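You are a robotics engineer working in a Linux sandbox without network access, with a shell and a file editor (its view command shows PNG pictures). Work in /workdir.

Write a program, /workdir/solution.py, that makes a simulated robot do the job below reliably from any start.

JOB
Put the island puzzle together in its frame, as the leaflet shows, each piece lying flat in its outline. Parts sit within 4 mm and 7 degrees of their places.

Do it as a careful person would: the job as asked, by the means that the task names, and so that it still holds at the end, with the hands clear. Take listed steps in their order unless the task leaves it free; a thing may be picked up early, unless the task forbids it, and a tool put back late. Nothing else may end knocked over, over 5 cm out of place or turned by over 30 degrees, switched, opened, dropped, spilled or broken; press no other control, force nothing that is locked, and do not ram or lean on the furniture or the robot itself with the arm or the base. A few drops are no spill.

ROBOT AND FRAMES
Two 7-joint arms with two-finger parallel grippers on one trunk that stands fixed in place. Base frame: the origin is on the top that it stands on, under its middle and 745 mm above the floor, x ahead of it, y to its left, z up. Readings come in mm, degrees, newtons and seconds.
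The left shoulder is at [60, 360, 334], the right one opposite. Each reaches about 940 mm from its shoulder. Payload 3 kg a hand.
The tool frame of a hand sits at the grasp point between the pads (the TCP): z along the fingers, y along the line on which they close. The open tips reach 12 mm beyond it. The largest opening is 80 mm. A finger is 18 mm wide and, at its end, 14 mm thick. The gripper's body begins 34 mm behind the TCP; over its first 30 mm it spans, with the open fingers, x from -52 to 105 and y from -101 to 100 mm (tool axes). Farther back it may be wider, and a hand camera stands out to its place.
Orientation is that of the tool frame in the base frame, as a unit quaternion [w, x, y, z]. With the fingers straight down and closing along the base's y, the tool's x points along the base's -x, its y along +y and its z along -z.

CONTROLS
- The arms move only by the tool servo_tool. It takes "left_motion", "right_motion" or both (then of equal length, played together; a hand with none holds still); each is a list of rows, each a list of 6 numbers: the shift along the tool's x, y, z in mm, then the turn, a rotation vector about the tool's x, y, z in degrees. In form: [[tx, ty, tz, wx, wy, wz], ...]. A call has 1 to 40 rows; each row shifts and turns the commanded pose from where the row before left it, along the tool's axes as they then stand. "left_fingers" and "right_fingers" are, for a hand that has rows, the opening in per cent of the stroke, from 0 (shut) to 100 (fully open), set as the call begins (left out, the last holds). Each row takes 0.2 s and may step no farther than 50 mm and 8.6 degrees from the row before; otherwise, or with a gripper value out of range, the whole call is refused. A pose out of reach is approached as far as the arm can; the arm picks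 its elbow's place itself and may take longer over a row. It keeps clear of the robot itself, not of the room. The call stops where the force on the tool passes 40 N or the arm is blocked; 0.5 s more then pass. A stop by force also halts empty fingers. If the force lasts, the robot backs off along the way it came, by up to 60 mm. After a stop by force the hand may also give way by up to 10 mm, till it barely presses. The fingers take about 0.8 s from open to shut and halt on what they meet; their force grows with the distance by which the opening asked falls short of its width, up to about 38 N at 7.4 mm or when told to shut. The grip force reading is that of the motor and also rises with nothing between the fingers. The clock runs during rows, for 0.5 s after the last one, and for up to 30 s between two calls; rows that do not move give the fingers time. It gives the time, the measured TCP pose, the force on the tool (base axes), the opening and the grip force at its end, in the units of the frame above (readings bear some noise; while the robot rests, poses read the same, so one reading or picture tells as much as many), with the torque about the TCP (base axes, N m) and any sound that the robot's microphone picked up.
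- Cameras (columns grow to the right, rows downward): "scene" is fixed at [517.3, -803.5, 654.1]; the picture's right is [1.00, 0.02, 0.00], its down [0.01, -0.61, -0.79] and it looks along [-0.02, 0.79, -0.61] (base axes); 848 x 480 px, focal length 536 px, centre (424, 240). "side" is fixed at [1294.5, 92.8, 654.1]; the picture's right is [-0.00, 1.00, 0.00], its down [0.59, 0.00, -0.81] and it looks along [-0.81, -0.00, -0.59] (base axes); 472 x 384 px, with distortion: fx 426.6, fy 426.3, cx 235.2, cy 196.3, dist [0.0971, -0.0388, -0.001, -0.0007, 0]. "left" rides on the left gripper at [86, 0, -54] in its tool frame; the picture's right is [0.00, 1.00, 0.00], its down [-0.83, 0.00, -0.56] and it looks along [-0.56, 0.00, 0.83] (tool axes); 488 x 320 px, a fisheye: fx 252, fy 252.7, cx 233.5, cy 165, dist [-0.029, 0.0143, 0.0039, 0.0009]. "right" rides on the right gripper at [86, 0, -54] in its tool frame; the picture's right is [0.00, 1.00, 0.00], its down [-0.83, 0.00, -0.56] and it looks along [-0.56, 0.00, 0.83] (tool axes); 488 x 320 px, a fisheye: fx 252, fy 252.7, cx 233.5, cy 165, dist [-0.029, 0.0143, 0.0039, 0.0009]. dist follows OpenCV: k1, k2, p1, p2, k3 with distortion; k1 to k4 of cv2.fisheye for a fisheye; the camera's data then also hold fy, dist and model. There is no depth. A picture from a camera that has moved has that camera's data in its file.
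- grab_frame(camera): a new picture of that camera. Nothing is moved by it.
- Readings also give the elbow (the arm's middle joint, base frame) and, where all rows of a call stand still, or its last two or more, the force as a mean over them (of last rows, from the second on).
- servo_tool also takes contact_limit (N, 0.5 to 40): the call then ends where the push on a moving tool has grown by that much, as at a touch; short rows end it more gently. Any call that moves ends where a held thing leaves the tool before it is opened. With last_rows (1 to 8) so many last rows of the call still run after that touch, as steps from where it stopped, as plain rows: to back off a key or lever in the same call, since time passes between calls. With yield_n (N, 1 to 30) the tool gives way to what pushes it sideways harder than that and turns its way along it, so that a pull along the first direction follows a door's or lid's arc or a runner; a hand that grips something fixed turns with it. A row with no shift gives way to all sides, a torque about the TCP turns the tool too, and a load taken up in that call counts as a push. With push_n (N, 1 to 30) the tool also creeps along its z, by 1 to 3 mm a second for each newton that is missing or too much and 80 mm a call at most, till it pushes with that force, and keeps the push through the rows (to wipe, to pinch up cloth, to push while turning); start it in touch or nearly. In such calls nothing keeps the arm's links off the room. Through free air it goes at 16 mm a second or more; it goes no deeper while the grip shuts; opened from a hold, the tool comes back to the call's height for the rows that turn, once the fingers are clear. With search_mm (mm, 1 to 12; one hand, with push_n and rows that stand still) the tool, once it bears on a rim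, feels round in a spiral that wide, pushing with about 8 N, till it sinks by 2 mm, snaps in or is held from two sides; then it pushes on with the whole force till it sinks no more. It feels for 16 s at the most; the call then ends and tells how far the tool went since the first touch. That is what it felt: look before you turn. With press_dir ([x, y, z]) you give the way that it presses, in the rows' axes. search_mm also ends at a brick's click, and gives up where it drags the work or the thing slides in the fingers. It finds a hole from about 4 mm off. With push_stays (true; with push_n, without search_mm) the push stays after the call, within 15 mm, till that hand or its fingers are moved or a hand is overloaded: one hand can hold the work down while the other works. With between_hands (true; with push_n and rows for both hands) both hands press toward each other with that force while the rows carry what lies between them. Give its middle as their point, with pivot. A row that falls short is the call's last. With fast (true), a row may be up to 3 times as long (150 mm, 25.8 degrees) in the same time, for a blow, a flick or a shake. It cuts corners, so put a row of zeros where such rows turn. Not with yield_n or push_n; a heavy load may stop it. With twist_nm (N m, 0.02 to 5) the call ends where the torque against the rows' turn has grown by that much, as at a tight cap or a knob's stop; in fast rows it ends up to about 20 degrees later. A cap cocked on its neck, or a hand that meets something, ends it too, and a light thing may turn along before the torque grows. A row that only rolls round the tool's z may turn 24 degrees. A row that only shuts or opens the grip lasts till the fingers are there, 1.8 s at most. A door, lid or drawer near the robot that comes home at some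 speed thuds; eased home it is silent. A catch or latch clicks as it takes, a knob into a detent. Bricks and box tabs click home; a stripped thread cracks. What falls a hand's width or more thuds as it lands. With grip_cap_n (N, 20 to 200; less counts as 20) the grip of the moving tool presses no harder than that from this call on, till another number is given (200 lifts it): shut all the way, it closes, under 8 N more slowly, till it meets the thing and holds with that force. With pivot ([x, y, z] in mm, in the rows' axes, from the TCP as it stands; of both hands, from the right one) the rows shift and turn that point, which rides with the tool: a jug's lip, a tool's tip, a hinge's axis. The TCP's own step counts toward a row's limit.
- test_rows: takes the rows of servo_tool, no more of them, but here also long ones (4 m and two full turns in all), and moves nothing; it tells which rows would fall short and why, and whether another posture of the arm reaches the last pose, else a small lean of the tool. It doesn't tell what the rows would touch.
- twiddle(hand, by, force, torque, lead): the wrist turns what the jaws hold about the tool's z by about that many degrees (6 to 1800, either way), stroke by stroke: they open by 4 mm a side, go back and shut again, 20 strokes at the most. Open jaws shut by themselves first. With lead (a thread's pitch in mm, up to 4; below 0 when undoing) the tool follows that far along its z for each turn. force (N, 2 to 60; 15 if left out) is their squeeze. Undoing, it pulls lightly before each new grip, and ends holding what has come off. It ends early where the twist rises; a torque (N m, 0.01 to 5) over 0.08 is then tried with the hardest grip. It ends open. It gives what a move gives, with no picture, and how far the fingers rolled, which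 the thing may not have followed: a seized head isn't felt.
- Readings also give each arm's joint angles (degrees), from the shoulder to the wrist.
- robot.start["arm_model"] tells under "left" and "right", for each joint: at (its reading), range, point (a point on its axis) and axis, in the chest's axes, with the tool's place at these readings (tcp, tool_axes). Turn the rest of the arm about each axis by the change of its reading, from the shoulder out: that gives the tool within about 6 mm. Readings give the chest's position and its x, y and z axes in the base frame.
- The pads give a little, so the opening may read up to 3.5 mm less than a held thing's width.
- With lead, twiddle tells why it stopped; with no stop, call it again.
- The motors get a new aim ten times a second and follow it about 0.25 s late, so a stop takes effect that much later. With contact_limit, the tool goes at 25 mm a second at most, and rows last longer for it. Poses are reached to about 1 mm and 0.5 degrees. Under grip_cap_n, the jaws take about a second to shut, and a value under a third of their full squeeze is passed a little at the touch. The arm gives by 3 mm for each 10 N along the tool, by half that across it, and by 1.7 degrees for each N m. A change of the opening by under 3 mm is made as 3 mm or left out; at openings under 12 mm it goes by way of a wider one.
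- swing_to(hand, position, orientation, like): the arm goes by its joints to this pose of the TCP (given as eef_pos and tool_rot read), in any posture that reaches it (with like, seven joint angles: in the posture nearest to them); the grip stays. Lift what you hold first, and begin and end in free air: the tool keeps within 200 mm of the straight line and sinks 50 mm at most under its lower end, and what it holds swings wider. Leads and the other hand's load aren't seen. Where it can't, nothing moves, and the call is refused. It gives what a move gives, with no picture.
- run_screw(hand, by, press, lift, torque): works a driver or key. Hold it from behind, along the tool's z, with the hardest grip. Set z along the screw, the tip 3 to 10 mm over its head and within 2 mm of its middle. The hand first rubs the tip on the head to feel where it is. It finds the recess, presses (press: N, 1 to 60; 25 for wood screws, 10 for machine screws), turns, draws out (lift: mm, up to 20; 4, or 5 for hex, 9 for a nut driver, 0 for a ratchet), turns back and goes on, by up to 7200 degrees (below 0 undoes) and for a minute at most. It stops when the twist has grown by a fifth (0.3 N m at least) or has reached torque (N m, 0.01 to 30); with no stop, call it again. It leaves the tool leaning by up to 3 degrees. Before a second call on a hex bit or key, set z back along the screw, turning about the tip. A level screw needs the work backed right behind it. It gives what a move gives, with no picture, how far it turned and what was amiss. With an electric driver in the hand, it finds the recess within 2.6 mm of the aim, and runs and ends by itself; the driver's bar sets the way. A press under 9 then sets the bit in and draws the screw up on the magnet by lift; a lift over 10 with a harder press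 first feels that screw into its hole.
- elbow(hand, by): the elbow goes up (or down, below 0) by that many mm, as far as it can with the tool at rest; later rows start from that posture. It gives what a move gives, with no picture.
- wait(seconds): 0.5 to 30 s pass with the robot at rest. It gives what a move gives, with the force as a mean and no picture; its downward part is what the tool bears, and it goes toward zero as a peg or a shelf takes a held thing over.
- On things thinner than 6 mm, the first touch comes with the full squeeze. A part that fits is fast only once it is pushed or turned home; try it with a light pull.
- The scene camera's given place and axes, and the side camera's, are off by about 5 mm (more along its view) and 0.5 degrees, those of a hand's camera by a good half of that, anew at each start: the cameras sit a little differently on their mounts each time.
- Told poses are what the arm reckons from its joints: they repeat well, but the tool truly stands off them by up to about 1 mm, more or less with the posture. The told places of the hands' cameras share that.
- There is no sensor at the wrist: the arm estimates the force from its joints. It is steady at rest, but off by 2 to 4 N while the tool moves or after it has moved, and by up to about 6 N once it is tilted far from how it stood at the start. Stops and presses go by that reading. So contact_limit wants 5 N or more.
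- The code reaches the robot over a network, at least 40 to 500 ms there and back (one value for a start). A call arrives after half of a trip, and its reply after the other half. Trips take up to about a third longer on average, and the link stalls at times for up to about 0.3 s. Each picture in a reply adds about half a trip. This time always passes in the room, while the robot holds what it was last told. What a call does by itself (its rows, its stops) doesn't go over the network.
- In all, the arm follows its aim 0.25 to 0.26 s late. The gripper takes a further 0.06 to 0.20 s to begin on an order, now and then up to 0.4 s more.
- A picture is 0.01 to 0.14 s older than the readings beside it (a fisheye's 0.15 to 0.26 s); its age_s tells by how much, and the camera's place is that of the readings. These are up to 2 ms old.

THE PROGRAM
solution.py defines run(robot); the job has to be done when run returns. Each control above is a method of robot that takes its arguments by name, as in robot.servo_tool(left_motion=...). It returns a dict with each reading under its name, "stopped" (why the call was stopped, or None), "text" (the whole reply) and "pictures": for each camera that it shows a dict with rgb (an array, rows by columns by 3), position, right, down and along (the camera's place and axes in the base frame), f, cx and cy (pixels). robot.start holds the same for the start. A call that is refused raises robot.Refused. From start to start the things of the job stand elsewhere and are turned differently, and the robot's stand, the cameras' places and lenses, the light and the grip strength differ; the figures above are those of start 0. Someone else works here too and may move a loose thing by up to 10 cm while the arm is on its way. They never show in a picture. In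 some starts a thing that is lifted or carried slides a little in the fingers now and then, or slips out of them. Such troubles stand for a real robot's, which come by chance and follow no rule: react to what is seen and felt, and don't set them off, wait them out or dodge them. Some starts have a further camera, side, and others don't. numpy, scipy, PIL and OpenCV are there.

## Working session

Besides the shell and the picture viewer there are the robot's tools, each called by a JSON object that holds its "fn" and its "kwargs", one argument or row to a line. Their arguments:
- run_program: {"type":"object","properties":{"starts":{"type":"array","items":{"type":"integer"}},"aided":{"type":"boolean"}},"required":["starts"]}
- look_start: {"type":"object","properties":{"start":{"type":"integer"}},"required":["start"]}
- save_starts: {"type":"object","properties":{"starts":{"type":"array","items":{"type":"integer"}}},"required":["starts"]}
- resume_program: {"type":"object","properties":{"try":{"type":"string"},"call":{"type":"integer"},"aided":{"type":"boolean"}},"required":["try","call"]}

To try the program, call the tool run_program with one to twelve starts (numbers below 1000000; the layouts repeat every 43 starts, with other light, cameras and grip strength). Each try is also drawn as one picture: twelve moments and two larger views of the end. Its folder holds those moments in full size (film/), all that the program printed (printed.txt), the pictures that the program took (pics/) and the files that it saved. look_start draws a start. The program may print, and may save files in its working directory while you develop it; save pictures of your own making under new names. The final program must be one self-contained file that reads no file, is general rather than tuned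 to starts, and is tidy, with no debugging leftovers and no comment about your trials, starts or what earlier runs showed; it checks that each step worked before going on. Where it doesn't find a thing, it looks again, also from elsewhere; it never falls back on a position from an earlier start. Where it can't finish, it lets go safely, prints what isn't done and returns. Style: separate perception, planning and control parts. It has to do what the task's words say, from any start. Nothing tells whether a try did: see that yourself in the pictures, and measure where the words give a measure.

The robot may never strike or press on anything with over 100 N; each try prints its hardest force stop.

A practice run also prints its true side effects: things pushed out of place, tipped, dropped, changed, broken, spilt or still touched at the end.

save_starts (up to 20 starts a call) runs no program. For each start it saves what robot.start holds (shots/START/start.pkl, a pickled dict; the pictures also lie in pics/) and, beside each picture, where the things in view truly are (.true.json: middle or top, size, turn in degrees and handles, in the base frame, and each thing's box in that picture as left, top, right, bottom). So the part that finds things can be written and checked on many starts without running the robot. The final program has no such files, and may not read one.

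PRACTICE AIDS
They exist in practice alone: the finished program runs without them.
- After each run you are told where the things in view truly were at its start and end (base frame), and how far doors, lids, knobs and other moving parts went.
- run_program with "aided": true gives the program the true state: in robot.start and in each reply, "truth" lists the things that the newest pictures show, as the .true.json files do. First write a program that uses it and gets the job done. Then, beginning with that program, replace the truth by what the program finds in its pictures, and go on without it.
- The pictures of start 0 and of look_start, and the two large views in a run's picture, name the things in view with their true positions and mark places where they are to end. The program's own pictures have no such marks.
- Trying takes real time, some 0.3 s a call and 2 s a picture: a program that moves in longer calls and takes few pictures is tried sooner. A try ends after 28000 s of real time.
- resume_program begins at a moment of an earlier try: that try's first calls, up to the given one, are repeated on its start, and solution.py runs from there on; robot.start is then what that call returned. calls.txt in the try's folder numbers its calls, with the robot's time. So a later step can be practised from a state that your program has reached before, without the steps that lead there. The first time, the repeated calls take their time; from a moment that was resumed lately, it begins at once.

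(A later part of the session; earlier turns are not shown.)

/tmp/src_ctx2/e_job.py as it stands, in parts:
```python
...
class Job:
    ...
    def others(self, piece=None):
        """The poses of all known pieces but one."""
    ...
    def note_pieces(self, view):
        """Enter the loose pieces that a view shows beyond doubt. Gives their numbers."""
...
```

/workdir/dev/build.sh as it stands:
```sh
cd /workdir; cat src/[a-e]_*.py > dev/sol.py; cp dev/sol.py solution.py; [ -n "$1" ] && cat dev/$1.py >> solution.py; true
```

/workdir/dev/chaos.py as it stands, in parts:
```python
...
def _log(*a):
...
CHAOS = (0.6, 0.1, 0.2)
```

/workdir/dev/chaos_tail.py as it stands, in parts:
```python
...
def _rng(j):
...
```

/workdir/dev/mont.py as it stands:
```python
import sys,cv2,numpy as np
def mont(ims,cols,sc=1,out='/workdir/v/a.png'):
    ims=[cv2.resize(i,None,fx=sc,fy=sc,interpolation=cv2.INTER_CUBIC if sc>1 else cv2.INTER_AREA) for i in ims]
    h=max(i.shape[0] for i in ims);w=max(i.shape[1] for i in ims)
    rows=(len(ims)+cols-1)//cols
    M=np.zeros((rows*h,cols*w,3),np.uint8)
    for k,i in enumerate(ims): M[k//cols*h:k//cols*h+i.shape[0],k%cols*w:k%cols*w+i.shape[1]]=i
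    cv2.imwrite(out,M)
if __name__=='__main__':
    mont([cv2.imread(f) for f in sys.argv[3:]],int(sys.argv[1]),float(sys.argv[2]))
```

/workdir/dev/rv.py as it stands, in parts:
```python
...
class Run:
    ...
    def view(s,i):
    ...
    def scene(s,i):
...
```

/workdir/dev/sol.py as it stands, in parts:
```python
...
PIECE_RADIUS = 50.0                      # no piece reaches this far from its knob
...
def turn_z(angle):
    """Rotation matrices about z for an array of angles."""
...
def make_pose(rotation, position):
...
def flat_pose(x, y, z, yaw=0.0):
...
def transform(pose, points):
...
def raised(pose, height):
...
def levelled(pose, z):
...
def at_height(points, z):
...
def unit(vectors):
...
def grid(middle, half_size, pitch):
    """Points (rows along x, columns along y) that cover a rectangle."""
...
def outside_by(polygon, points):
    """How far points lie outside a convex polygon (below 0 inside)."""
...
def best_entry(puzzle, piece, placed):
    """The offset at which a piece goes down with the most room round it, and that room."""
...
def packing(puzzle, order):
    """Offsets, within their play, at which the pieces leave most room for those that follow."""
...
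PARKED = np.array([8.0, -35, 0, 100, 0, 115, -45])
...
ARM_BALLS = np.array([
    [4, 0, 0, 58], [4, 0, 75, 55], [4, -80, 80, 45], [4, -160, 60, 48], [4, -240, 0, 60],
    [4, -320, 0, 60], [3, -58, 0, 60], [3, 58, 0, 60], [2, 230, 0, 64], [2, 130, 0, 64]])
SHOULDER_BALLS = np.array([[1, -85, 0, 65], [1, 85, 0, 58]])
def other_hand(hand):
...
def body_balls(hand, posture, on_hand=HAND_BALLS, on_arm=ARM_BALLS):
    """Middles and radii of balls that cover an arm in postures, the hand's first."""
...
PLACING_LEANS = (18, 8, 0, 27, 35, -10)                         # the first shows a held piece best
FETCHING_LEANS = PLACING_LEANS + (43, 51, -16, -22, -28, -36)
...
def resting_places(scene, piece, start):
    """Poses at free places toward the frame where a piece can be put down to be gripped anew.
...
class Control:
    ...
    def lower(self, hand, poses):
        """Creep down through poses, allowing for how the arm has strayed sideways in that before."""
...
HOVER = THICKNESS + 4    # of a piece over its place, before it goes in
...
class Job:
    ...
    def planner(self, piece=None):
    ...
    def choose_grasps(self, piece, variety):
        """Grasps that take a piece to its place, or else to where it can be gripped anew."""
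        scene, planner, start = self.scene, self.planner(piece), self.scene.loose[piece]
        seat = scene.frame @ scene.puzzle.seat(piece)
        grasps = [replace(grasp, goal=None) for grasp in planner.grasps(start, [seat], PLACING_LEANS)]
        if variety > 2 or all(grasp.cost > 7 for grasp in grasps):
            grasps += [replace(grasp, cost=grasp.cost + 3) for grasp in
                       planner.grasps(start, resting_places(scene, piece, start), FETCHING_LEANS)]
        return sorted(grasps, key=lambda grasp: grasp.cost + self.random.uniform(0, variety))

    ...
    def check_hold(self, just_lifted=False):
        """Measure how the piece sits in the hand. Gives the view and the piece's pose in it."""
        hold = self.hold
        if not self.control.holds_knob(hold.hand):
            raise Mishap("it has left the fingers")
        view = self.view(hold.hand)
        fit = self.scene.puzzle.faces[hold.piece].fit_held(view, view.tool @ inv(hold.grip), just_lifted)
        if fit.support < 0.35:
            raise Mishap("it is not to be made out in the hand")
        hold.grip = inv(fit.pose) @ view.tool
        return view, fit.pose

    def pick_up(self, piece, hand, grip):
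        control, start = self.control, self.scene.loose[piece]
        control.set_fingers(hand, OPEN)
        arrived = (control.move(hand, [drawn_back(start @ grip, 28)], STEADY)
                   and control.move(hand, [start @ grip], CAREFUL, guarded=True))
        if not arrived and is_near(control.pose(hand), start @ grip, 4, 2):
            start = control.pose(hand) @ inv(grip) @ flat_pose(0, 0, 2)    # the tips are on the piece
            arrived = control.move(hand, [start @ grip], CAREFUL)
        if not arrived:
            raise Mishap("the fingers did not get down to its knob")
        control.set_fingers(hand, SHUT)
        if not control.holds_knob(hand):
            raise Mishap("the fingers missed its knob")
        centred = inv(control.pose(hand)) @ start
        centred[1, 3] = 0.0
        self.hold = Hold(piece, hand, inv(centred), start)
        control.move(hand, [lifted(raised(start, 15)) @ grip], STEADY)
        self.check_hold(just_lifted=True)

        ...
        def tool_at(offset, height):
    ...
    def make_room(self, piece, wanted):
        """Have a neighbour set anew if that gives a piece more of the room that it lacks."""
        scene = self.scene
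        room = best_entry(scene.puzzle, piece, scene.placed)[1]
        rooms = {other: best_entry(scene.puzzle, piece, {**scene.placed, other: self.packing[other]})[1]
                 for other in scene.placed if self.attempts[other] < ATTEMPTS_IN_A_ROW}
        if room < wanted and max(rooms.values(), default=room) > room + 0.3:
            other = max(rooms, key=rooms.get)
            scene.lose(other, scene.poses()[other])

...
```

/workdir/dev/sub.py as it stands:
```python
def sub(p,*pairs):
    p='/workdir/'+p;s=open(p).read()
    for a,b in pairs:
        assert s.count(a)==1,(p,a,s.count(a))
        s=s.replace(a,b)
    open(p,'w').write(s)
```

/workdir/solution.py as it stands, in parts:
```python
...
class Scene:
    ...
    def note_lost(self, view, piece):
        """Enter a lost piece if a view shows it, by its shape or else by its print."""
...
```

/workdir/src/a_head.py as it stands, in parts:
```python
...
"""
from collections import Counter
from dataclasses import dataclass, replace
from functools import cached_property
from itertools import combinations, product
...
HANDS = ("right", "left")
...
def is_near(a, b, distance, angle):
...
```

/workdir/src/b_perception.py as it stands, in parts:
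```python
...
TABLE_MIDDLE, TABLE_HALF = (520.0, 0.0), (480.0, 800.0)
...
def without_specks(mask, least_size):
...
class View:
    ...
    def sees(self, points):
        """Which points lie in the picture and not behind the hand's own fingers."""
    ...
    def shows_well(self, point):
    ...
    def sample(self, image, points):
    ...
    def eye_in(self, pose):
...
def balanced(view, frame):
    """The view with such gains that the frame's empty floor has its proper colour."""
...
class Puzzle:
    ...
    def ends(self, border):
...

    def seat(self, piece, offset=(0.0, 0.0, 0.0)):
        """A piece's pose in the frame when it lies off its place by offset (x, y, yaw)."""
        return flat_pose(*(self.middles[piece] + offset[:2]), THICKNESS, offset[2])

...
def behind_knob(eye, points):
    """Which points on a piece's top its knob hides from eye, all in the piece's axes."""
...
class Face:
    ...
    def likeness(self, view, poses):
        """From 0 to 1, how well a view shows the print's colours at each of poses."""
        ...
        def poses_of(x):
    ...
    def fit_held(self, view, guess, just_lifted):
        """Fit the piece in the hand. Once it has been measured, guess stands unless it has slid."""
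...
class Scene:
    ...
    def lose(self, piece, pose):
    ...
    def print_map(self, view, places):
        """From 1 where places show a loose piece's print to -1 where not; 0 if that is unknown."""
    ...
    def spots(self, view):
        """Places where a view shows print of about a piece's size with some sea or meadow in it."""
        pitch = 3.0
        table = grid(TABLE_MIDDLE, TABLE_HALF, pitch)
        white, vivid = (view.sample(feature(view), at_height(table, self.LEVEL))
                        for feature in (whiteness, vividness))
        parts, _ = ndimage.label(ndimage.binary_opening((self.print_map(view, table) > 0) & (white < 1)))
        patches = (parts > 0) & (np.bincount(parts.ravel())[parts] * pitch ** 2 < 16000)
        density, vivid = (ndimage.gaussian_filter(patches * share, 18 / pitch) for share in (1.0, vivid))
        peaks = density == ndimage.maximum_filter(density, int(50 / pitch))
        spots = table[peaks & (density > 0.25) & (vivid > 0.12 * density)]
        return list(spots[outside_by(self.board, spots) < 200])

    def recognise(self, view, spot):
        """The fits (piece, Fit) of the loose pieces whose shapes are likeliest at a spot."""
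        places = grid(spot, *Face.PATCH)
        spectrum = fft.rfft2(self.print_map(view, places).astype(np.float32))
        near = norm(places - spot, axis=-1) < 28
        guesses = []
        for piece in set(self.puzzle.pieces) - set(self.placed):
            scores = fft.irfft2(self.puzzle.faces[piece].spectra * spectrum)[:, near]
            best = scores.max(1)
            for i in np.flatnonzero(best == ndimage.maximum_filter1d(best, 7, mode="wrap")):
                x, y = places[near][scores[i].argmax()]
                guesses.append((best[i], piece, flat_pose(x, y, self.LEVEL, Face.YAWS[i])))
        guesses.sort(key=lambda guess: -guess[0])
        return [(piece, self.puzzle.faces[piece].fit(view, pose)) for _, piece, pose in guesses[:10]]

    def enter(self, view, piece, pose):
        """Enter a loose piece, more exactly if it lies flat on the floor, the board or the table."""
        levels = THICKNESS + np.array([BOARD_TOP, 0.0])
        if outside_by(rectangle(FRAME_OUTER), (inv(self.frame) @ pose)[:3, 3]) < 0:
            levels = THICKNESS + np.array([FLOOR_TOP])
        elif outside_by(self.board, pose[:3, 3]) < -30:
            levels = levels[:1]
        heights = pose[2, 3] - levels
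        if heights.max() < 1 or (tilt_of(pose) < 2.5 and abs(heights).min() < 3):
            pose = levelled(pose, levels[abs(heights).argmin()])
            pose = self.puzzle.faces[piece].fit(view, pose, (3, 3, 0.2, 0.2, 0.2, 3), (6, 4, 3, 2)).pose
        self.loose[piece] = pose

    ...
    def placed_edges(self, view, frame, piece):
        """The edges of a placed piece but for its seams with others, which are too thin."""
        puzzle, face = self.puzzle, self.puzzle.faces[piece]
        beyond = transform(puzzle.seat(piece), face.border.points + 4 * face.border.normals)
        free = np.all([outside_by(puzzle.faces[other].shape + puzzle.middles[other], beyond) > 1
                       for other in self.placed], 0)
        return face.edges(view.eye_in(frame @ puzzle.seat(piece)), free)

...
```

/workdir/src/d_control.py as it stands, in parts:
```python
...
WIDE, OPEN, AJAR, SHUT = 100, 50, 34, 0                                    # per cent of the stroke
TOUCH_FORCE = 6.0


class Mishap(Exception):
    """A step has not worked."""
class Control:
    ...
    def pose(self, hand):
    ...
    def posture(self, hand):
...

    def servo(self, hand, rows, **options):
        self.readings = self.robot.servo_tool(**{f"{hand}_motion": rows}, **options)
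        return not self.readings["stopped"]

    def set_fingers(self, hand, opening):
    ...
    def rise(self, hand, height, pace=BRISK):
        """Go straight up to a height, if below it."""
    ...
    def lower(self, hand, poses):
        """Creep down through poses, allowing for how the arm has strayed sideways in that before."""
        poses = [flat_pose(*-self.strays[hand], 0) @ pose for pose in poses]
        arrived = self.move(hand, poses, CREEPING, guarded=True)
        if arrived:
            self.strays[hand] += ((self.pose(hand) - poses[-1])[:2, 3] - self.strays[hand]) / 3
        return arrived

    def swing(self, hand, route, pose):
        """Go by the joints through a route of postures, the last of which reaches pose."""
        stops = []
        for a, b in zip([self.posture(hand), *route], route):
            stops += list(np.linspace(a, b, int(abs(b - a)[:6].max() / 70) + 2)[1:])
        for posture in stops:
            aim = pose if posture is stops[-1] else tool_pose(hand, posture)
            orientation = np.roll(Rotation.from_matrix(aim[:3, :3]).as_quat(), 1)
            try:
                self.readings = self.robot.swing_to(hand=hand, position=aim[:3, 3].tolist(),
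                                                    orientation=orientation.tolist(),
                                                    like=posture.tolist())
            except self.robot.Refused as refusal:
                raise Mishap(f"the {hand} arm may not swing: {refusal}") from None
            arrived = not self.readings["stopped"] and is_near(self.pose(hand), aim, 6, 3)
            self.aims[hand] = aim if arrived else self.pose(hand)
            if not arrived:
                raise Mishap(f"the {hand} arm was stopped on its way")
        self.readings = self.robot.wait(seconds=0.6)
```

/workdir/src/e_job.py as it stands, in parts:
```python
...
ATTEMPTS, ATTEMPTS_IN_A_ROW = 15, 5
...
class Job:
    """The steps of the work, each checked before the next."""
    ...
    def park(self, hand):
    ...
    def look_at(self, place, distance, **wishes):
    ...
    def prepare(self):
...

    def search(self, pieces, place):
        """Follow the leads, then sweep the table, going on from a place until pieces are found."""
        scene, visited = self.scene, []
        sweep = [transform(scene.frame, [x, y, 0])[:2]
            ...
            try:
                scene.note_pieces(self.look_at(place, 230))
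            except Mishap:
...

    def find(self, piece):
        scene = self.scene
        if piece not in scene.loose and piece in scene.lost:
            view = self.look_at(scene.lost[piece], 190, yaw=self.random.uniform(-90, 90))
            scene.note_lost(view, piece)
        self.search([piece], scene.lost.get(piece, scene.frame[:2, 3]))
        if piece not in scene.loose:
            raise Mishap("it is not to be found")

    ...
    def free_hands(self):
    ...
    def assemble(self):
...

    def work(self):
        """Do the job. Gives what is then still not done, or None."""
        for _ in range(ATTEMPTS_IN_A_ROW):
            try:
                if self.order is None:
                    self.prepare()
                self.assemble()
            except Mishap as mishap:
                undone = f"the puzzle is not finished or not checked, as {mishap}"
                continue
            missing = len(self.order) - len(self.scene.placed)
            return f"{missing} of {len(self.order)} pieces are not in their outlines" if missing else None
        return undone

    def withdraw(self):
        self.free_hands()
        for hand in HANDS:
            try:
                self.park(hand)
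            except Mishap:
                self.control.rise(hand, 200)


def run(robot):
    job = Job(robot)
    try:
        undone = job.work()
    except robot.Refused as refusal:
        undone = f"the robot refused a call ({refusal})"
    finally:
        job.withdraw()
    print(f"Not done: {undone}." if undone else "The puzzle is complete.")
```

View /workdir/v/a.png

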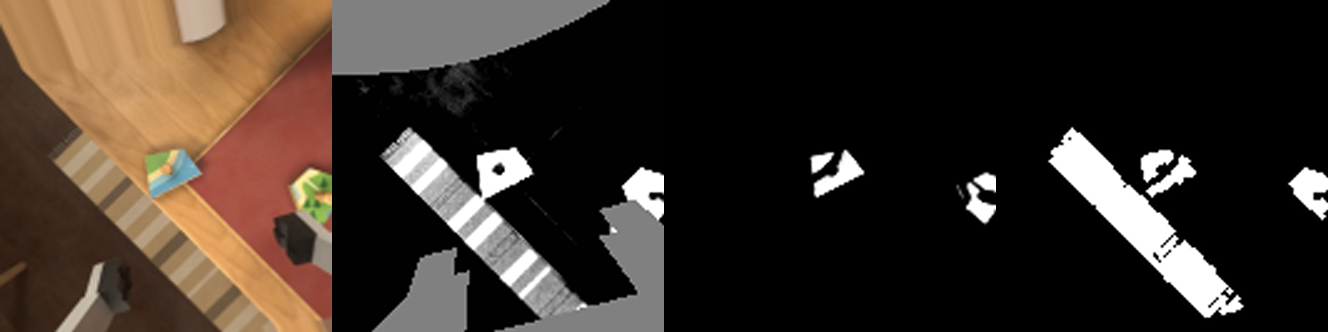

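```bash
cd /workdir/dev; export OMP_NUM_THREADS=1 OPENBLAS_NUM_THREADS=1; cat > t27.py <<'E'
from rv import *
import sys
def spots2(self,view,reach,speck,white_on=True):
    pitch=3.0
    table=grid(TABLE_MIDDLE,TABLE_HALF,pitch)
    if not hasattr(view,'c'): view.c=[view.sample(f(view),at_height(table,self.LEVEL)) for f in (whiteness,vividness)]+[self.print_map(view,table)]
    white,vivid,pm=view.c
    if reach is None:
        parts,_=ndimage.label(ndimage.binary_opening((pm>0)&(white<1)))
        patches=(parts>0)&(np.bincount(parts.ravel())[parts]*pitch**2<16000)
        density,vv=(ndimage.gaussian_filter(patches*s,18/pitch) for s in (1.0,vivid))
        ok=vv>.12*density
    else:
        core=without_specks(ndimage.binary_opening((pm>0)&(white<1)&(vivid>.5)),speck/pitch**2)
        m=(pm>0)&ndimage.binary_dilation(core,iterations=reach)
        if white_on: m&=white<1
        patches=m&~without_specks(m,16000/pitch**2)
        density=ndimage.gaussian_filter(patches*1.0,18/pitch);ok=True
    peaks=density==ndimage.maximum_filter(density,int(50/pitch))
    sp=table[peaks&(density>.25)&ok]
    return sp[outside_by(self.board,sp)<200]
VAR=[(None,0),(5,100),(5,100,False),(3,100,False),(7,60,False)]
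tot=np.zeros((len(VAR),6))
for d in sorted(glob.glob(f'/workdir/runs/{sys.argv[1]}_start*')):
    st=int(d.split('start')[1]);R=Run(int(sys.argv[1]),st)
    for i,D in enumerate(R.V):
        if 'held' in D or (i>40 and i%3): continue
        S=R.scene(max(i,11));v=R.view(i)
        if i<4: v=balanced(v,S.frame)
        P=[]
        for p in R.pz.pieces:
            if p in D['placed']: continue
            q=[E['loose'][p][:3,3] for E in R.V[i+1:] if p in E['loose']]
            if q: P.append(q[0])
        P=np.reshape(P,(-1,3));well=np.array([v.shows_well(p) and v.sees(p+30*turn_z(np.arange(0,360,45.))[...,0]).all() for p in P],bool);seen=np.array([v.sees(p) for p in P],bool)
        for k,var in enumerate(VAR):
            sp=spots2(S,v,*var);dd=cdist(np.r_[P[:,:2],[[9e3,9e3]]],np.r_[sp,[[-9e3,9e3]]]);e=dd.min(1)[:-1]
            tot[k]+=[well.sum(),(e[well]>25).sum(),(seen&(i<3)).sum(),(e[seen&(i<3)]>40).sum(),(dd.min(0)[:-1]>45).sum(),e[well&(e<25)].sum()]
            if k in (0,2) and (e[well]>25).any(): print(k,st,i,P[well&(e>25)].round()[0],end=';')
print();print(tot)
E
(timeout 570 python3 t27.py 012 > o1.txt &  timeout 570 python3 t27.py 013 > o2.txt; wait); cat o1.txt o2.txt
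```

```text
[[ 527.      0.    457.      8.     15.   2933.67]
 [ 527.      0.    457.      5.     26.   2781.51]
 [ 527.      0.    457.      3.     25.   2346.78]
 [ 527.      0.    457.      8.     30.   2814.48]
 [ 527.      0.    457.      1.     28.   2116.2 ]]
0 886 15 [ 296. -377.   14.];
[[ 594.      1.    438.      9.     19.   3377.5 ]
 [ 594.      0.    438.      6.     24.   3238.39]
 [ 594.      0.    438.      4.     29.   2750.89]
 [ 594.      0.    438.      4.     24.   3242.72]
 [ 594.      0.    438.      3.     30.   2479.54]]
```

```bash
cd /workdir/dev; export OMP_NUM_THREADS=1 OPENBLAS_NUM_THREADS=1; python3 - <<'E'
from sub import sub
sub('src/b_perception.py',('''        white, vivid = (view.sample(feature(view), at_height(table, self.LEVEL))
                        for feature in (whiteness, vividness))
        parts, _ = ndimage.label(ndimage.binary_opening((self.print_map(view, table) > 0) & (white < 1)))
        patches = (parts > 0) & (np.bincount(parts.ravel())[parts] * pitch ** 2 < 16000)
        density, vivid = (ndimage.gaussian_filter(patches * share, 18 / pitch) for share in (1.0, vivid))
        peaks = density == ndimage.maximum_filter(density, int(50 / pitch))
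        spots = table[peaks & (density > 0.25) & (vivid > 0.12 * density)]
''','''        white, vivid = (view.sample(feature(view), at_height(table, self.LEVEL))
                        for feature in (whiteness, vividness))
        printed = self.print_map(view, table) > 0
        cores = ndimage.binary_opening(printed & (white < 1) & (vivid > 0.5))
        patches = printed & ndimage.binary_dilation(without_specks(cores, 60 / pitch ** 2), iterations=7)
        patches &= ~without_specks(patches, 16000 / pitch ** 2)
        density = ndimage.gaussian_filter(patches.astype(float), 18 / pitch)
        spots = table[(density == ndimage.maximum_filter(density, int(50 / pitch))) & (density > 0.25)]
'''))
E
sh build.sh log
cd ..; for r in runs/01[23]_start*; do awk -v r=$r '/approached/ && !d {print r, $0; d=1}' $r/log.txt | cut -c6-36; done | paste - - -; grep -h "SEEK" runs/01[23]_start*/log.txt
python3 - <<'E'
import re,glob,numpy as np
np.set_printoptions(suppress=True,precision=2,linewidth=200)
A=[];F=[];S=[];H=[];C=[]
for f in glob.glob('/workdir/runs/01[23]_start*/log.txt'):
    L=open(f).read().split('\n')
    for k,l in enumerate(L):
        if 'approached' in l:
            p=l.split('approached')[1].split()[0]
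            for m in L[k-1:k-8:-1]:
                if f' rec {p} ' in m: A.append([float(x) for x in m.split()[-2:]]);break
        if 'framefit' in l: F.append([float(x) for x in l.split()[-2:]])
        if '  seat' in l: S.append([float(x) for x in l.split()[-2:]])
        if '  held' in l: H.append([float(x) for x in l.split()[-2:]])
        if 'calib' in l: C.append(float(l.split()[-1]))
q=[0,1,5,50]
A=np.array(A);print('approach',np.percentile(A[:,0],q),np.percentile(A[:,0]-A[:,1],q))
for n,X in(('frame',F),('seat',S),('held',H)): X=np.array(X);print(n,np.percentile(X[:,0],q),np.percentile(X[:,1],q))
print(max(C))
E
```

```text
012_start141 [  131.9 v18] appr	012_start188 [  129.3 v16] appr	012_start234 [  126.7 v17] appr
012_start265 [  158.9 v17] appr	012_start310 [  133.2 v16] appr	012_start355 [  150.3 v17] appr
012_start4 [  140.1 v17] approa	012_start400 [  131.1 v19] appr	012_start44 [  159.9 v17] appro
012_start61 [  139.3 v16] appro	012_start75 [  117.3 v16] appro	012_start92 [  115.1 v16] appro
013_start487 [  128.5 v14] appr	013_start531 [  153.4 v16] appr	013_start576 [  152.9 v15] appr
013_start622 [  144.1 v16] appr	013_start666 [  132.7 v14] appr	013_start710 [  177.1 v16] appr
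013_start754 [  149.3 v15] appr	013_start798 [  123.3 v16] appr	013_start842 [  129.2 v14] appr
013_start886 [  205.4 v30] appr	013_start931 [  146.5 v16] appr	013_start975 [  127.5 v15] appr
[  337.9 v34] SEEK [591.97  -2.06] [595.7   30.57  19.25  84.39   1.59] 0.81 0.92
approach [0.76 0.78 0.83 0.89] [0.09 0.14 0.19 0.36]
frame [0.72 0.75 0.78 0.85] [0.03 0.14 0.24 0.62]
seat [0.57 0.61 0.67 0.8 ] [1. 1. 1. 1.]
held [0.51 0.57 0.64 0.83] [0.37 0.42 0.47 0.57]
0.32
```

```bash
cd /workdir/dev; export OMP_NUM_THREADS=1 OPENBLAS_NUM_THREADS=1; python3 - <<'E'
from sub import sub
sub('src/d_control.py',
('''    def servo(self, hand, rows, **options):
        self.readings = self.robot.servo_tool(**{f"{hand}_motion": rows}, **options)
        return not self.readings["stopped"]
''','''    def command(self, call, **arguments):
        """Tells whether a call to the robot ran to its end."""
        try:
            self.readings = call(**arguments)
        except self.robot.Refused as refusal:
            raise Mishap(f"the robot refused a move ({refusal})") from None
        return not self.readings["stopped"]

    def servo(self, hand, rows, **options):
        return self.command(self.robot.servo_tool, **{f"{hand}_motion": rows}, **options)
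'''),
('''        """Creep down through poses, allowing for how the arm has strayed sideways in that before."""''',
'''        """Creep down through poses, aiming off by the running mean of the arm's sideways stray."""'''),
('''            try:
                self.readings = self.robot.swing_to(hand=hand, position=aim[:3, 3].tolist(),
                                                    orientation=orientation.tolist(),
                                                    like=posture.tolist())
            except self.robot.Refused as refusal:
                raise Mishap(f"the {hand} arm may not swing: {refusal}") from None
            arrived = not self.readings["stopped"] and is_near(self.pose(hand), aim, 6, 3)
''','''            arrived = self.command(self.robot.swing_to, hand=hand, position=aim[:3, 3].tolist(),
                                   orientation=orientation.tolist(), like=posture.tolist())
            arrived = arrived and is_near(self.pose(hand), aim, 6, 3)
'''),
('''        self.readings = self.robot.wait(seconds=0.6)
''','''        self.command(self.robot.wait, seconds=SETTLING_TIME)
'''),
('''TOUCH_FORCE = 6.0
''','''TOUCH_FORCE = 6.0      # newtons
SETTLING_TIME = 0.6    # seconds until a hand's picture shows it at rest
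'''))
sub('src/e_job.py',
('''    def search(self, pieces, place):''','''    def search(self, pieces, place, **wishes):'''),
('''self.look_at(place, 230))''','''self.look_at(place, 230, **wishes))'''),
('''    def find(self, piece):
        scene = self.scene
        if piece not in scene.loose and piece in scene.lost:
            view = self.look_at(scene.lost[piece], 190, yaw=self.random.uniform(-90, 90))
            scene.note_lost(view, piece)
        self.search([piece], scene.lost.get(piece, scene.frame[:2, 3]))
''','''    def find(self, piece):
        """Look for a missing piece where it was last and then all over, from a new side each time."""
        scene, yaw = self.scene, self.random.uniform(-90, 90)
        if piece not in scene.loose and piece in scene.lost:
            scene.note_lost(self.look_at(scene.lost[piece], 190, yaw=yaw), piece)
        self.search([piece], scene.lost.get(piece, scene.frame[:2, 3]), yaw=yaw)
'''),
('''        for _ in range(ATTEMPTS_IN_A_ROW):
            try:
                if self.order is None:
                    self.prepare()
                self.assemble()
            except Mishap as mishap:
                undone = f"the puzzle is not finished or not checked, as {mishap}"
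                continue
            missing = len(self.order) - len(self.scene.placed)
            return f"{missing} of {len(self.order)} pieces are not in their outlines" if missing else None
        return undone

    def withdraw(self):
        self.free_hands()
        for hand in HANDS:
            try:
                self.park(hand)
            except Mishap:
                self.control.rise(hand, 200)


def run(robot):
    job = Job(robot)
    try:
        undone = job.work()
    except robot.Refused as refusal:
        undone = f"the robot refused a call ({refusal})"
    finally:
        job.withdraw()
    print(f"Not done: {undone}." if undone else "The puzzle is complete.")
''','''        for _ in range(ATTEMPTS_IN_A_ROW):
            try:
                self.free_hands()
                if self.order is None:
                    self.prepare()
                self.assemble()
            except (Mishap, np.linalg.LinAlgError) as mishap:
                print(f"Held up: {mishap}.")
            else:
                return self.missing()
        return self.missing() or "the last check of the puzzle"

    def withdraw(self):
        """Let go of everything and take both arms out of the way."""
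        with suppress(Mishap):
            self.free_hands()
        for hand in HANDS:
            try:
                self.park(hand)
            except Mishap as mishap:
                print(f"Not parked: {mishap}.")
                with suppress(Mishap):
                    self.control.rise(hand, 200)


def run(robot):
    job = Job(robot)
    try:
        undone = job.work()
    finally:
        job.withdraw()
    print(f"Not done: {undone}." if undone else "The puzzle is complete.")
'''),
('''    def work(self):
''','''    def missing(self):
        """Says which pieces are still out of place, or gives None."""
        if self.order is None:
            return "no piece is in its outline"
        pieces = sorted(set(self.order) - set(self.scene.placed))
        return f"pieces {pieces} of {len(self.order)} are not in their outlines" if pieces else None

    def work(self):
'''))
sub('src/a_head.py',('from collections import Counter\n','from collections import Counter\nfrom contextlib import suppress\n'))
sub('src/e_job.py',('''            try:
                scene.note_pieces(self.look_at(place, 230, **wishes))
            except Mishap:
                continue
''','''            with suppress(Mishap):
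                scene.note_pieces(self.look_at(place, 230, **wishes))
'''))
E
sh build.sh; cd ..; awk 'length>104 {print FILENAME":"FNR": "length}' solution.py | tr '\n' ' '; awk 'length>100' solution.py | wc -l
python3 - <<'E'
import ast,collections,re
src=open('/workdir/solution.py').read();t=ast.parse(src)
loads=collections.Counter();defs=[]
for n in ast.walk(t):
    if isinstance(n,ast.Name):
        if isinstance(n.ctx,ast.Load): loads[n.id]+=1
        else: defs.append(n.id)
    elif isinstance(n,ast.Attribute):
        if isinstance(n.ctx,ast.Load): loads[n.attr]+=1
        else: defs.append(n.attr)
    elif isinstance(n,(ast.FunctionDef,ast.ClassDef)): defs.append(n.name)
    elif isinstance(n,ast.alias): defs.append(n.asname or n.name)
print('unused',{d for d in defs if not loads[d]})
for f in ast.walk(t):
    if isinstance(f,ast.FunctionDef):
        L={n.id for n in ast.walk(f) if isinstance(n,ast.Name) and isinstance(n.ctx,ast.Load)}
        S={n.id for n in ast.walk(f) if isinstance(n,ast.Name) and isinstance(n.ctx,ast.Store)}|{a.arg for a in f.args.args}
        if S-L-{'_','self'}: print(f.name,S-L)
        if f.end_lineno-f.lineno>30: print('long',f.name,f.end_lineno-f.lineno)
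print([src[:m.start()].count('\n') for m in re.finditer(r'\n{4,}',src)])
E
```

```text
solution.py:827: 105 solution.py:1208: 105 solution.py:1209: 105 solution.py:1663: 105 24
unused {'_', 'run', '__init__'}
long trace 33
[167, 1450]
```

```bash
cd /workdir; awk 'length>100 {print substr(FILENAME,5,1)":"FNR":"$0}' src/*.py
```

```text
b:399:        """For each side of a piece: the area beyond it, its outward normal, the gap and its ends."""
b:522:            return points[(outside_by(self.shape, points) < -2.5) & view.sees(transform(pose, points))
b:531:        normals = -unit(view.sample(view.paint, transform(pose, points[:, None] + 1.5 * ring)) @ ring)
b:558:        """Fit the piece near a spot by its print, whatever it lies on. Knobs are those of others."""
b:576:        return max((self.fit(view, pose, (3, 3, 8, 8, 8, 5), (5, 4, 3, 2, 2)) for pose in poses_of(x)),
b:644:            known &= outside_by(self.puzzle.faces[piece].shape + self.puzzle.middles[piece], local) > 4
b:656:        patches = printed & ndimage.binary_dilation(without_specks(cores, 60 / pitch ** 2), iterations=7)
b:659:        spots = table[(density == ndimage.maximum_filter(density, int(50 / pitch))) & (density > 0.25)]
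b:675:        return [(piece, self.puzzle.faces[piece].fit(view, pose)) for _, piece, pose in guesses[:10]]
b:678:        """Enter a loose piece, more exactly if it lies flat on the floor, the board or the table."""
b:687:            pose = self.puzzle.faces[piece].fit(view, pose, (3, 3, 0.2, 0.2, 0.2, 3), (6, 4, 3, 2)).pose
c:71:FOLDED = ([-35, 0, 135, 0, 80], [5, 0, 125, 0, 50])    # joints 2 to 6 for swinging about the shoulder
c:84:# Balls that cover the arm: a joint, a shift along its axis and one along the next joint's, a radius.
c:251:        free &= outside_by(scene.puzzle.faces[other].shape, transform(inv(pose), places)) > PIECE_RADIUS
c:258:            place = places[(cdist(places, [start[:3, 3], scene.frame[:3, 3]]) ** 2 @ [1, pull]).argmin()]
c:259:            poses += [raised(make_pose(turn_z(turn) @ rotation, place), height) for turn in (0, -50, 50)]
c:298:        others, sizes = body_balls(other_hand(hand), PARKED, on_arm=np.r_[ARM_BALLS, SHOULDER_BALLS])
e:146:            leads = [lead for lead in scene.leads if all(norm(lead - other) > 35 for other in known)]
e:155:        """Look for a missing piece where it was last and then all over, from a new side each time."""
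e:180:        grasps = [replace(grasp, goal=None) for grasp in planner.grasps(start, [seat], PLACING_LEANS)]
e:211:        fit = self.scene.puzzle.faces[hold.piece].fit_held(view, view.tool @ inv(hold.grip), just_lifted)
e:223:            start = control.pose(hand) @ inv(grip) @ flat_pose(0, 0, 2)    # the tips are on the piece
e:287:            if control.lower(hold.hand, [tool_at(entry + nudge, HOVER), tool_at(entry + nudge, 1.5)]):
e:356:        rooms = {other: best_entry(scene.puzzle, piece, {**scene.placed, other: self.packing[other]})[1]
```

```bash
cd /workdir/dev; export OMP_NUM_THREADS=1 OPENBLAS_NUM_THREADS=1; python3 - <<'E'
from sub import sub
sub('src/b_perception.py',
('"""For each side of a piece: the area beyond it, its outward normal, the gap and its ends."""','"""For each side of a piece: the area beyond, the outward normal, the gap and the ends."""'),
('''            return points[(outside_by(self.shape, points) < -2.5) & view.sees(transform(pose, points))
                          & ~behind_knob(view.eye_in(pose), points)]
''','''            seen = view.sees(transform(pose, points)) & ~behind_knob(view.eye_in(pose), points)
            return points[seen & (outside_by(self.shape, points) < -2.5)]
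'''),
('''        normals = -unit(view.sample(view.paint, transform(pose, points[:, None] + 1.5 * ring)) @ ring)
''','''        around = view.sample(view.paint, transform(pose, points[:, None] + 1.5 * ring))
        normals = -unit(around @ ring)
'''),
('"""Fit the piece near a spot by its print, whatever it lies on. Knobs are those of others."""','"""Fit the piece near a spot by its print, however it lies. Knobs are those of others."""'),
('''        return max((self.fit(view, pose, (3, 3, 8, 8, 8, 5), (5, 4, 3, 2, 2)) for pose in poses_of(x)),
                   key=lambda fit: fit.support + self.likeness(view, fit.pose))
''','''        fits = [self.fit(view, pose, (3, 3, 8, 8, 8, 5), (5, 4, 3, 2, 2)) for pose in poses_of(x)]
        return max(fits, key=lambda fit: fit.support + self.likeness(view, fit.pose))
'''),
('''            known &= outside_by(self.puzzle.faces[piece].shape + self.puzzle.middles[piece], local) > 4
''','''            known &= outside_by(self.puzzle.footprint(piece), local) > 4
'''),
('''        free = np.all([outside_by(puzzle.faces[other].shape + puzzle.middles[other], beyond) > 1
                       for other in self.placed], 0)
''','''        free = np.all([outside_by(puzzle.footprint(other), beyond) > 1 for other in self.placed], 0)
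'''),
('''    def seat(self, piece, offset=(0.0, 0.0, 0.0)):
''','''    def footprint(self, piece):
        return self.faces[piece].shape + self.middles[piece]

    def seat(self, piece, offset=(0.0, 0.0, 0.0)):
'''),
('''        patches = printed & ndimage.binary_dilation(without_specks(cores, 60 / pitch ** 2), iterations=7)
''','''        cores = without_specks(cores, 60 / pitch ** 2)
        patches = printed & ndimage.binary_dilation(cores, iterations=int(21 / pitch))
'''),
('''        spots = table[(density == ndimage.maximum_filter(density, int(50 / pitch))) & (density > 0.25)]
''','''        peaks = density == ndimage.maximum_filter(density, int(50 / pitch))
        spots = table[peaks & (density > 0.25)]
'''),
('''        guesses.sort(key=lambda guess: -guess[0])
        return [(piece, self.puzzle.faces[piece].fit(view, pose)) for _, piece, pose in guesses[:10]]
''','''        guesses = sorted(guesses, key=lambda guess: -guess[0])[:10]
        return [(piece, self.puzzle.faces[piece].fit(view, pose)) for _, piece, pose in guesses]
'''),
('"""Enter a loose piece, more exactly if it lies flat on the floor, the board or the table."""','"""Enter a loose piece, more exactly if it lies flat on the floor, board or table."""'),
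('''            pose = levelled(pose, levels[abs(heights).argmin()])
            pose = self.puzzle.faces[piece].fit(view, pose, (3, 3, 0.2, 0.2, 0.2, 3), (6, 4, 3, 2)).pose
''','''            face, flat = self.puzzle.faces[piece], levelled(pose, levels[abs(heights).argmin()])
            pose = face.fit(view, flat, (3, 3, 0.2, 0.2, 0.2, 3), (6, 4, 3, 2)).pose
'''))
sub('src/c_planning.py',
('# joints 2 to 6 for swinging about the shoulder','# joints 2 to 6, to swing about the base'),
('# Balls that cover the arm: a joint, a shift along its axis and one along the next joint\'s, a radius.','# Balls that cover the arm: a joint, shifts along its axis and the next joint\'s, and a radius.'),
('''        free &= outside_by(scene.puzzle.faces[other].shape, transform(inv(pose), places)) > PIECE_RADIUS
''','''        gaps = outside_by(scene.puzzle.faces[other].shape, transform(inv(pose), places))
        free &= gaps > PIECE_RADIUS
'''),
('''            place = places[(cdist(places, [start[:3, 3], scene.frame[:3, 3]]) ** 2 @ [1, pull]).argmin()]
            poses += [raised(make_pose(turn_z(turn) @ rotation, place), height) for turn in (0, -50, 50)]
''','''            distances = cdist(places, [start[:3, 3], scene.frame[:3, 3]])
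            place = places[(distances ** 2 @ [1, pull]).argmin()]
            poses += list(raised(make_pose(turn_z([0, -50, 50]) @ rotation, place), height))
'''),
('''        others, sizes = body_balls(other_hand(hand), PARKED, on_arm=np.r_[ARM_BALLS, SHOULDER_BALLS])
''','''        others, sizes = body_balls(other_hand(hand), PARKED,
                                   on_arm=np.r_[ARM_BALLS, SHOULDER_BALLS])
'''))
sub('src/e_job.py',
('''            leads = [lead for lead in scene.leads if all(norm(lead - other) > 35 for other in known)]
''','''            leads = [lead for lead in scene.leads if all(norm(lead - spot) > 35 for spot in known)]
'''),
('"""Look for a missing piece where it was last and then all over, from a new side each time."""','"""Look for a missing piece where it was last and then all over, from a new side."""'),
('''        grasps = [replace(grasp, goal=None) for grasp in planner.grasps(start, [seat], PLACING_LEANS)]
''','''        direct = planner.grasps(start, [seat], PLACING_LEANS)
        grasps = [replace(grasp, goal=None) for grasp in direct]
'''),
('''            grasps += [replace(grasp, cost=grasp.cost + 3) for grasp in
                       planner.grasps(start, resting_places(scene, piece, start), FETCHING_LEANS)]
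''','''            staged = planner.grasps(start, resting_places(scene, piece, start), FETCHING_LEANS)
            grasps += [replace(grasp, cost=grasp.cost + 3) for grasp in staged]
'''),
('''        view = self.view(hold.hand)
        fit = self.scene.puzzle.faces[hold.piece].fit_held(view, view.tool @ inv(hold.grip), just_lifted)
''','''        view, face = self.view(hold.hand), self.scene.puzzle.faces[hold.piece]
        fit = face.fit_held(view, view.tool @ inv(hold.grip), just_lifted)
'''),
('''        if not arrived and is_near(control.pose(hand), start @ grip, 4, 2):
            start = control.pose(hand) @ inv(grip) @ flat_pose(0, 0, 2)    # the tips are on the piece
''','''        if not arrived and is_near(control.pose(hand), start @ grip, 4, 2):    # the tips touch it
            start = control.pose(hand) @ inv(grip) @ flat_pose(0, 0, 2)
'''),
('''            if control.lower(hold.hand, [tool_at(entry + nudge, HOVER), tool_at(entry + nudge, 1.5)]):
''','''            if control.lower(hold.hand, [tool_at(entry + nudge, z) for z in (HOVER, 1.5)]):
'''),
('''        room = best_entry(scene.puzzle, piece, scene.placed)[1]
        rooms = {other: best_entry(scene.puzzle, piece, {**scene.placed, other: self.packing[other]})[1]
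''','''
        def room_with(offsets):
            return best_entry(scene.puzzle, piece, {**scene.placed, **offsets})[1]

        room = room_with({})
        rooms = {other: room_with({other: self.packing[other]})
'''))
import glob
F=sorted(glob.glob('/workdir/src/*.py'))
for k,f in enumerate(F):
    s=open(f).read().strip('\n');open(f,'w').write(('\n\n' if k else '')+s+'\n')
s=open('chaos_tail.py').read()
s+='''
_find = Job.find
def _chaos_find(j, piece):
    r = _rng(j)
    if ('f', piece) not in _DONE:
        _DONE.add(('f', piece))
        if r.random() < CHAOS[3] and piece in j.scene.loose:
            j.scene.lose(piece, j.scene.frame); _log('CHAOS forget', piece)
    return _find(j, piece)
Job.find = _chaos_find
'''
open('chaos.py','w').write(open('log.py').read()+s+'\nCHAOS = (0.35, 0.1, 0.15, 0.2)\nprint = lambda *a: (_log("PRINT", *a) if str(a[0]).startswith("Piece") else __import__("builtins").print(*a))\n')
E
sh build.sh chaos; awk 'length>100' sol.py; python3 t7.py 32 2>&1 | tail -3 | cut -c1-200
```

```text
start 32 costs [4, 2, 2, 2, 1, 1, 6, 1, 13, 3, 1, 2, 3, 3] tmax 4.9
   5 [ 213.3 -379.9   12. ] [155, 756] n282 i0 left c12.8 lean51 [63. 57.  9. 75. 54. 58. 61.] R2 back1 [ 323. -197.   17.]
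```

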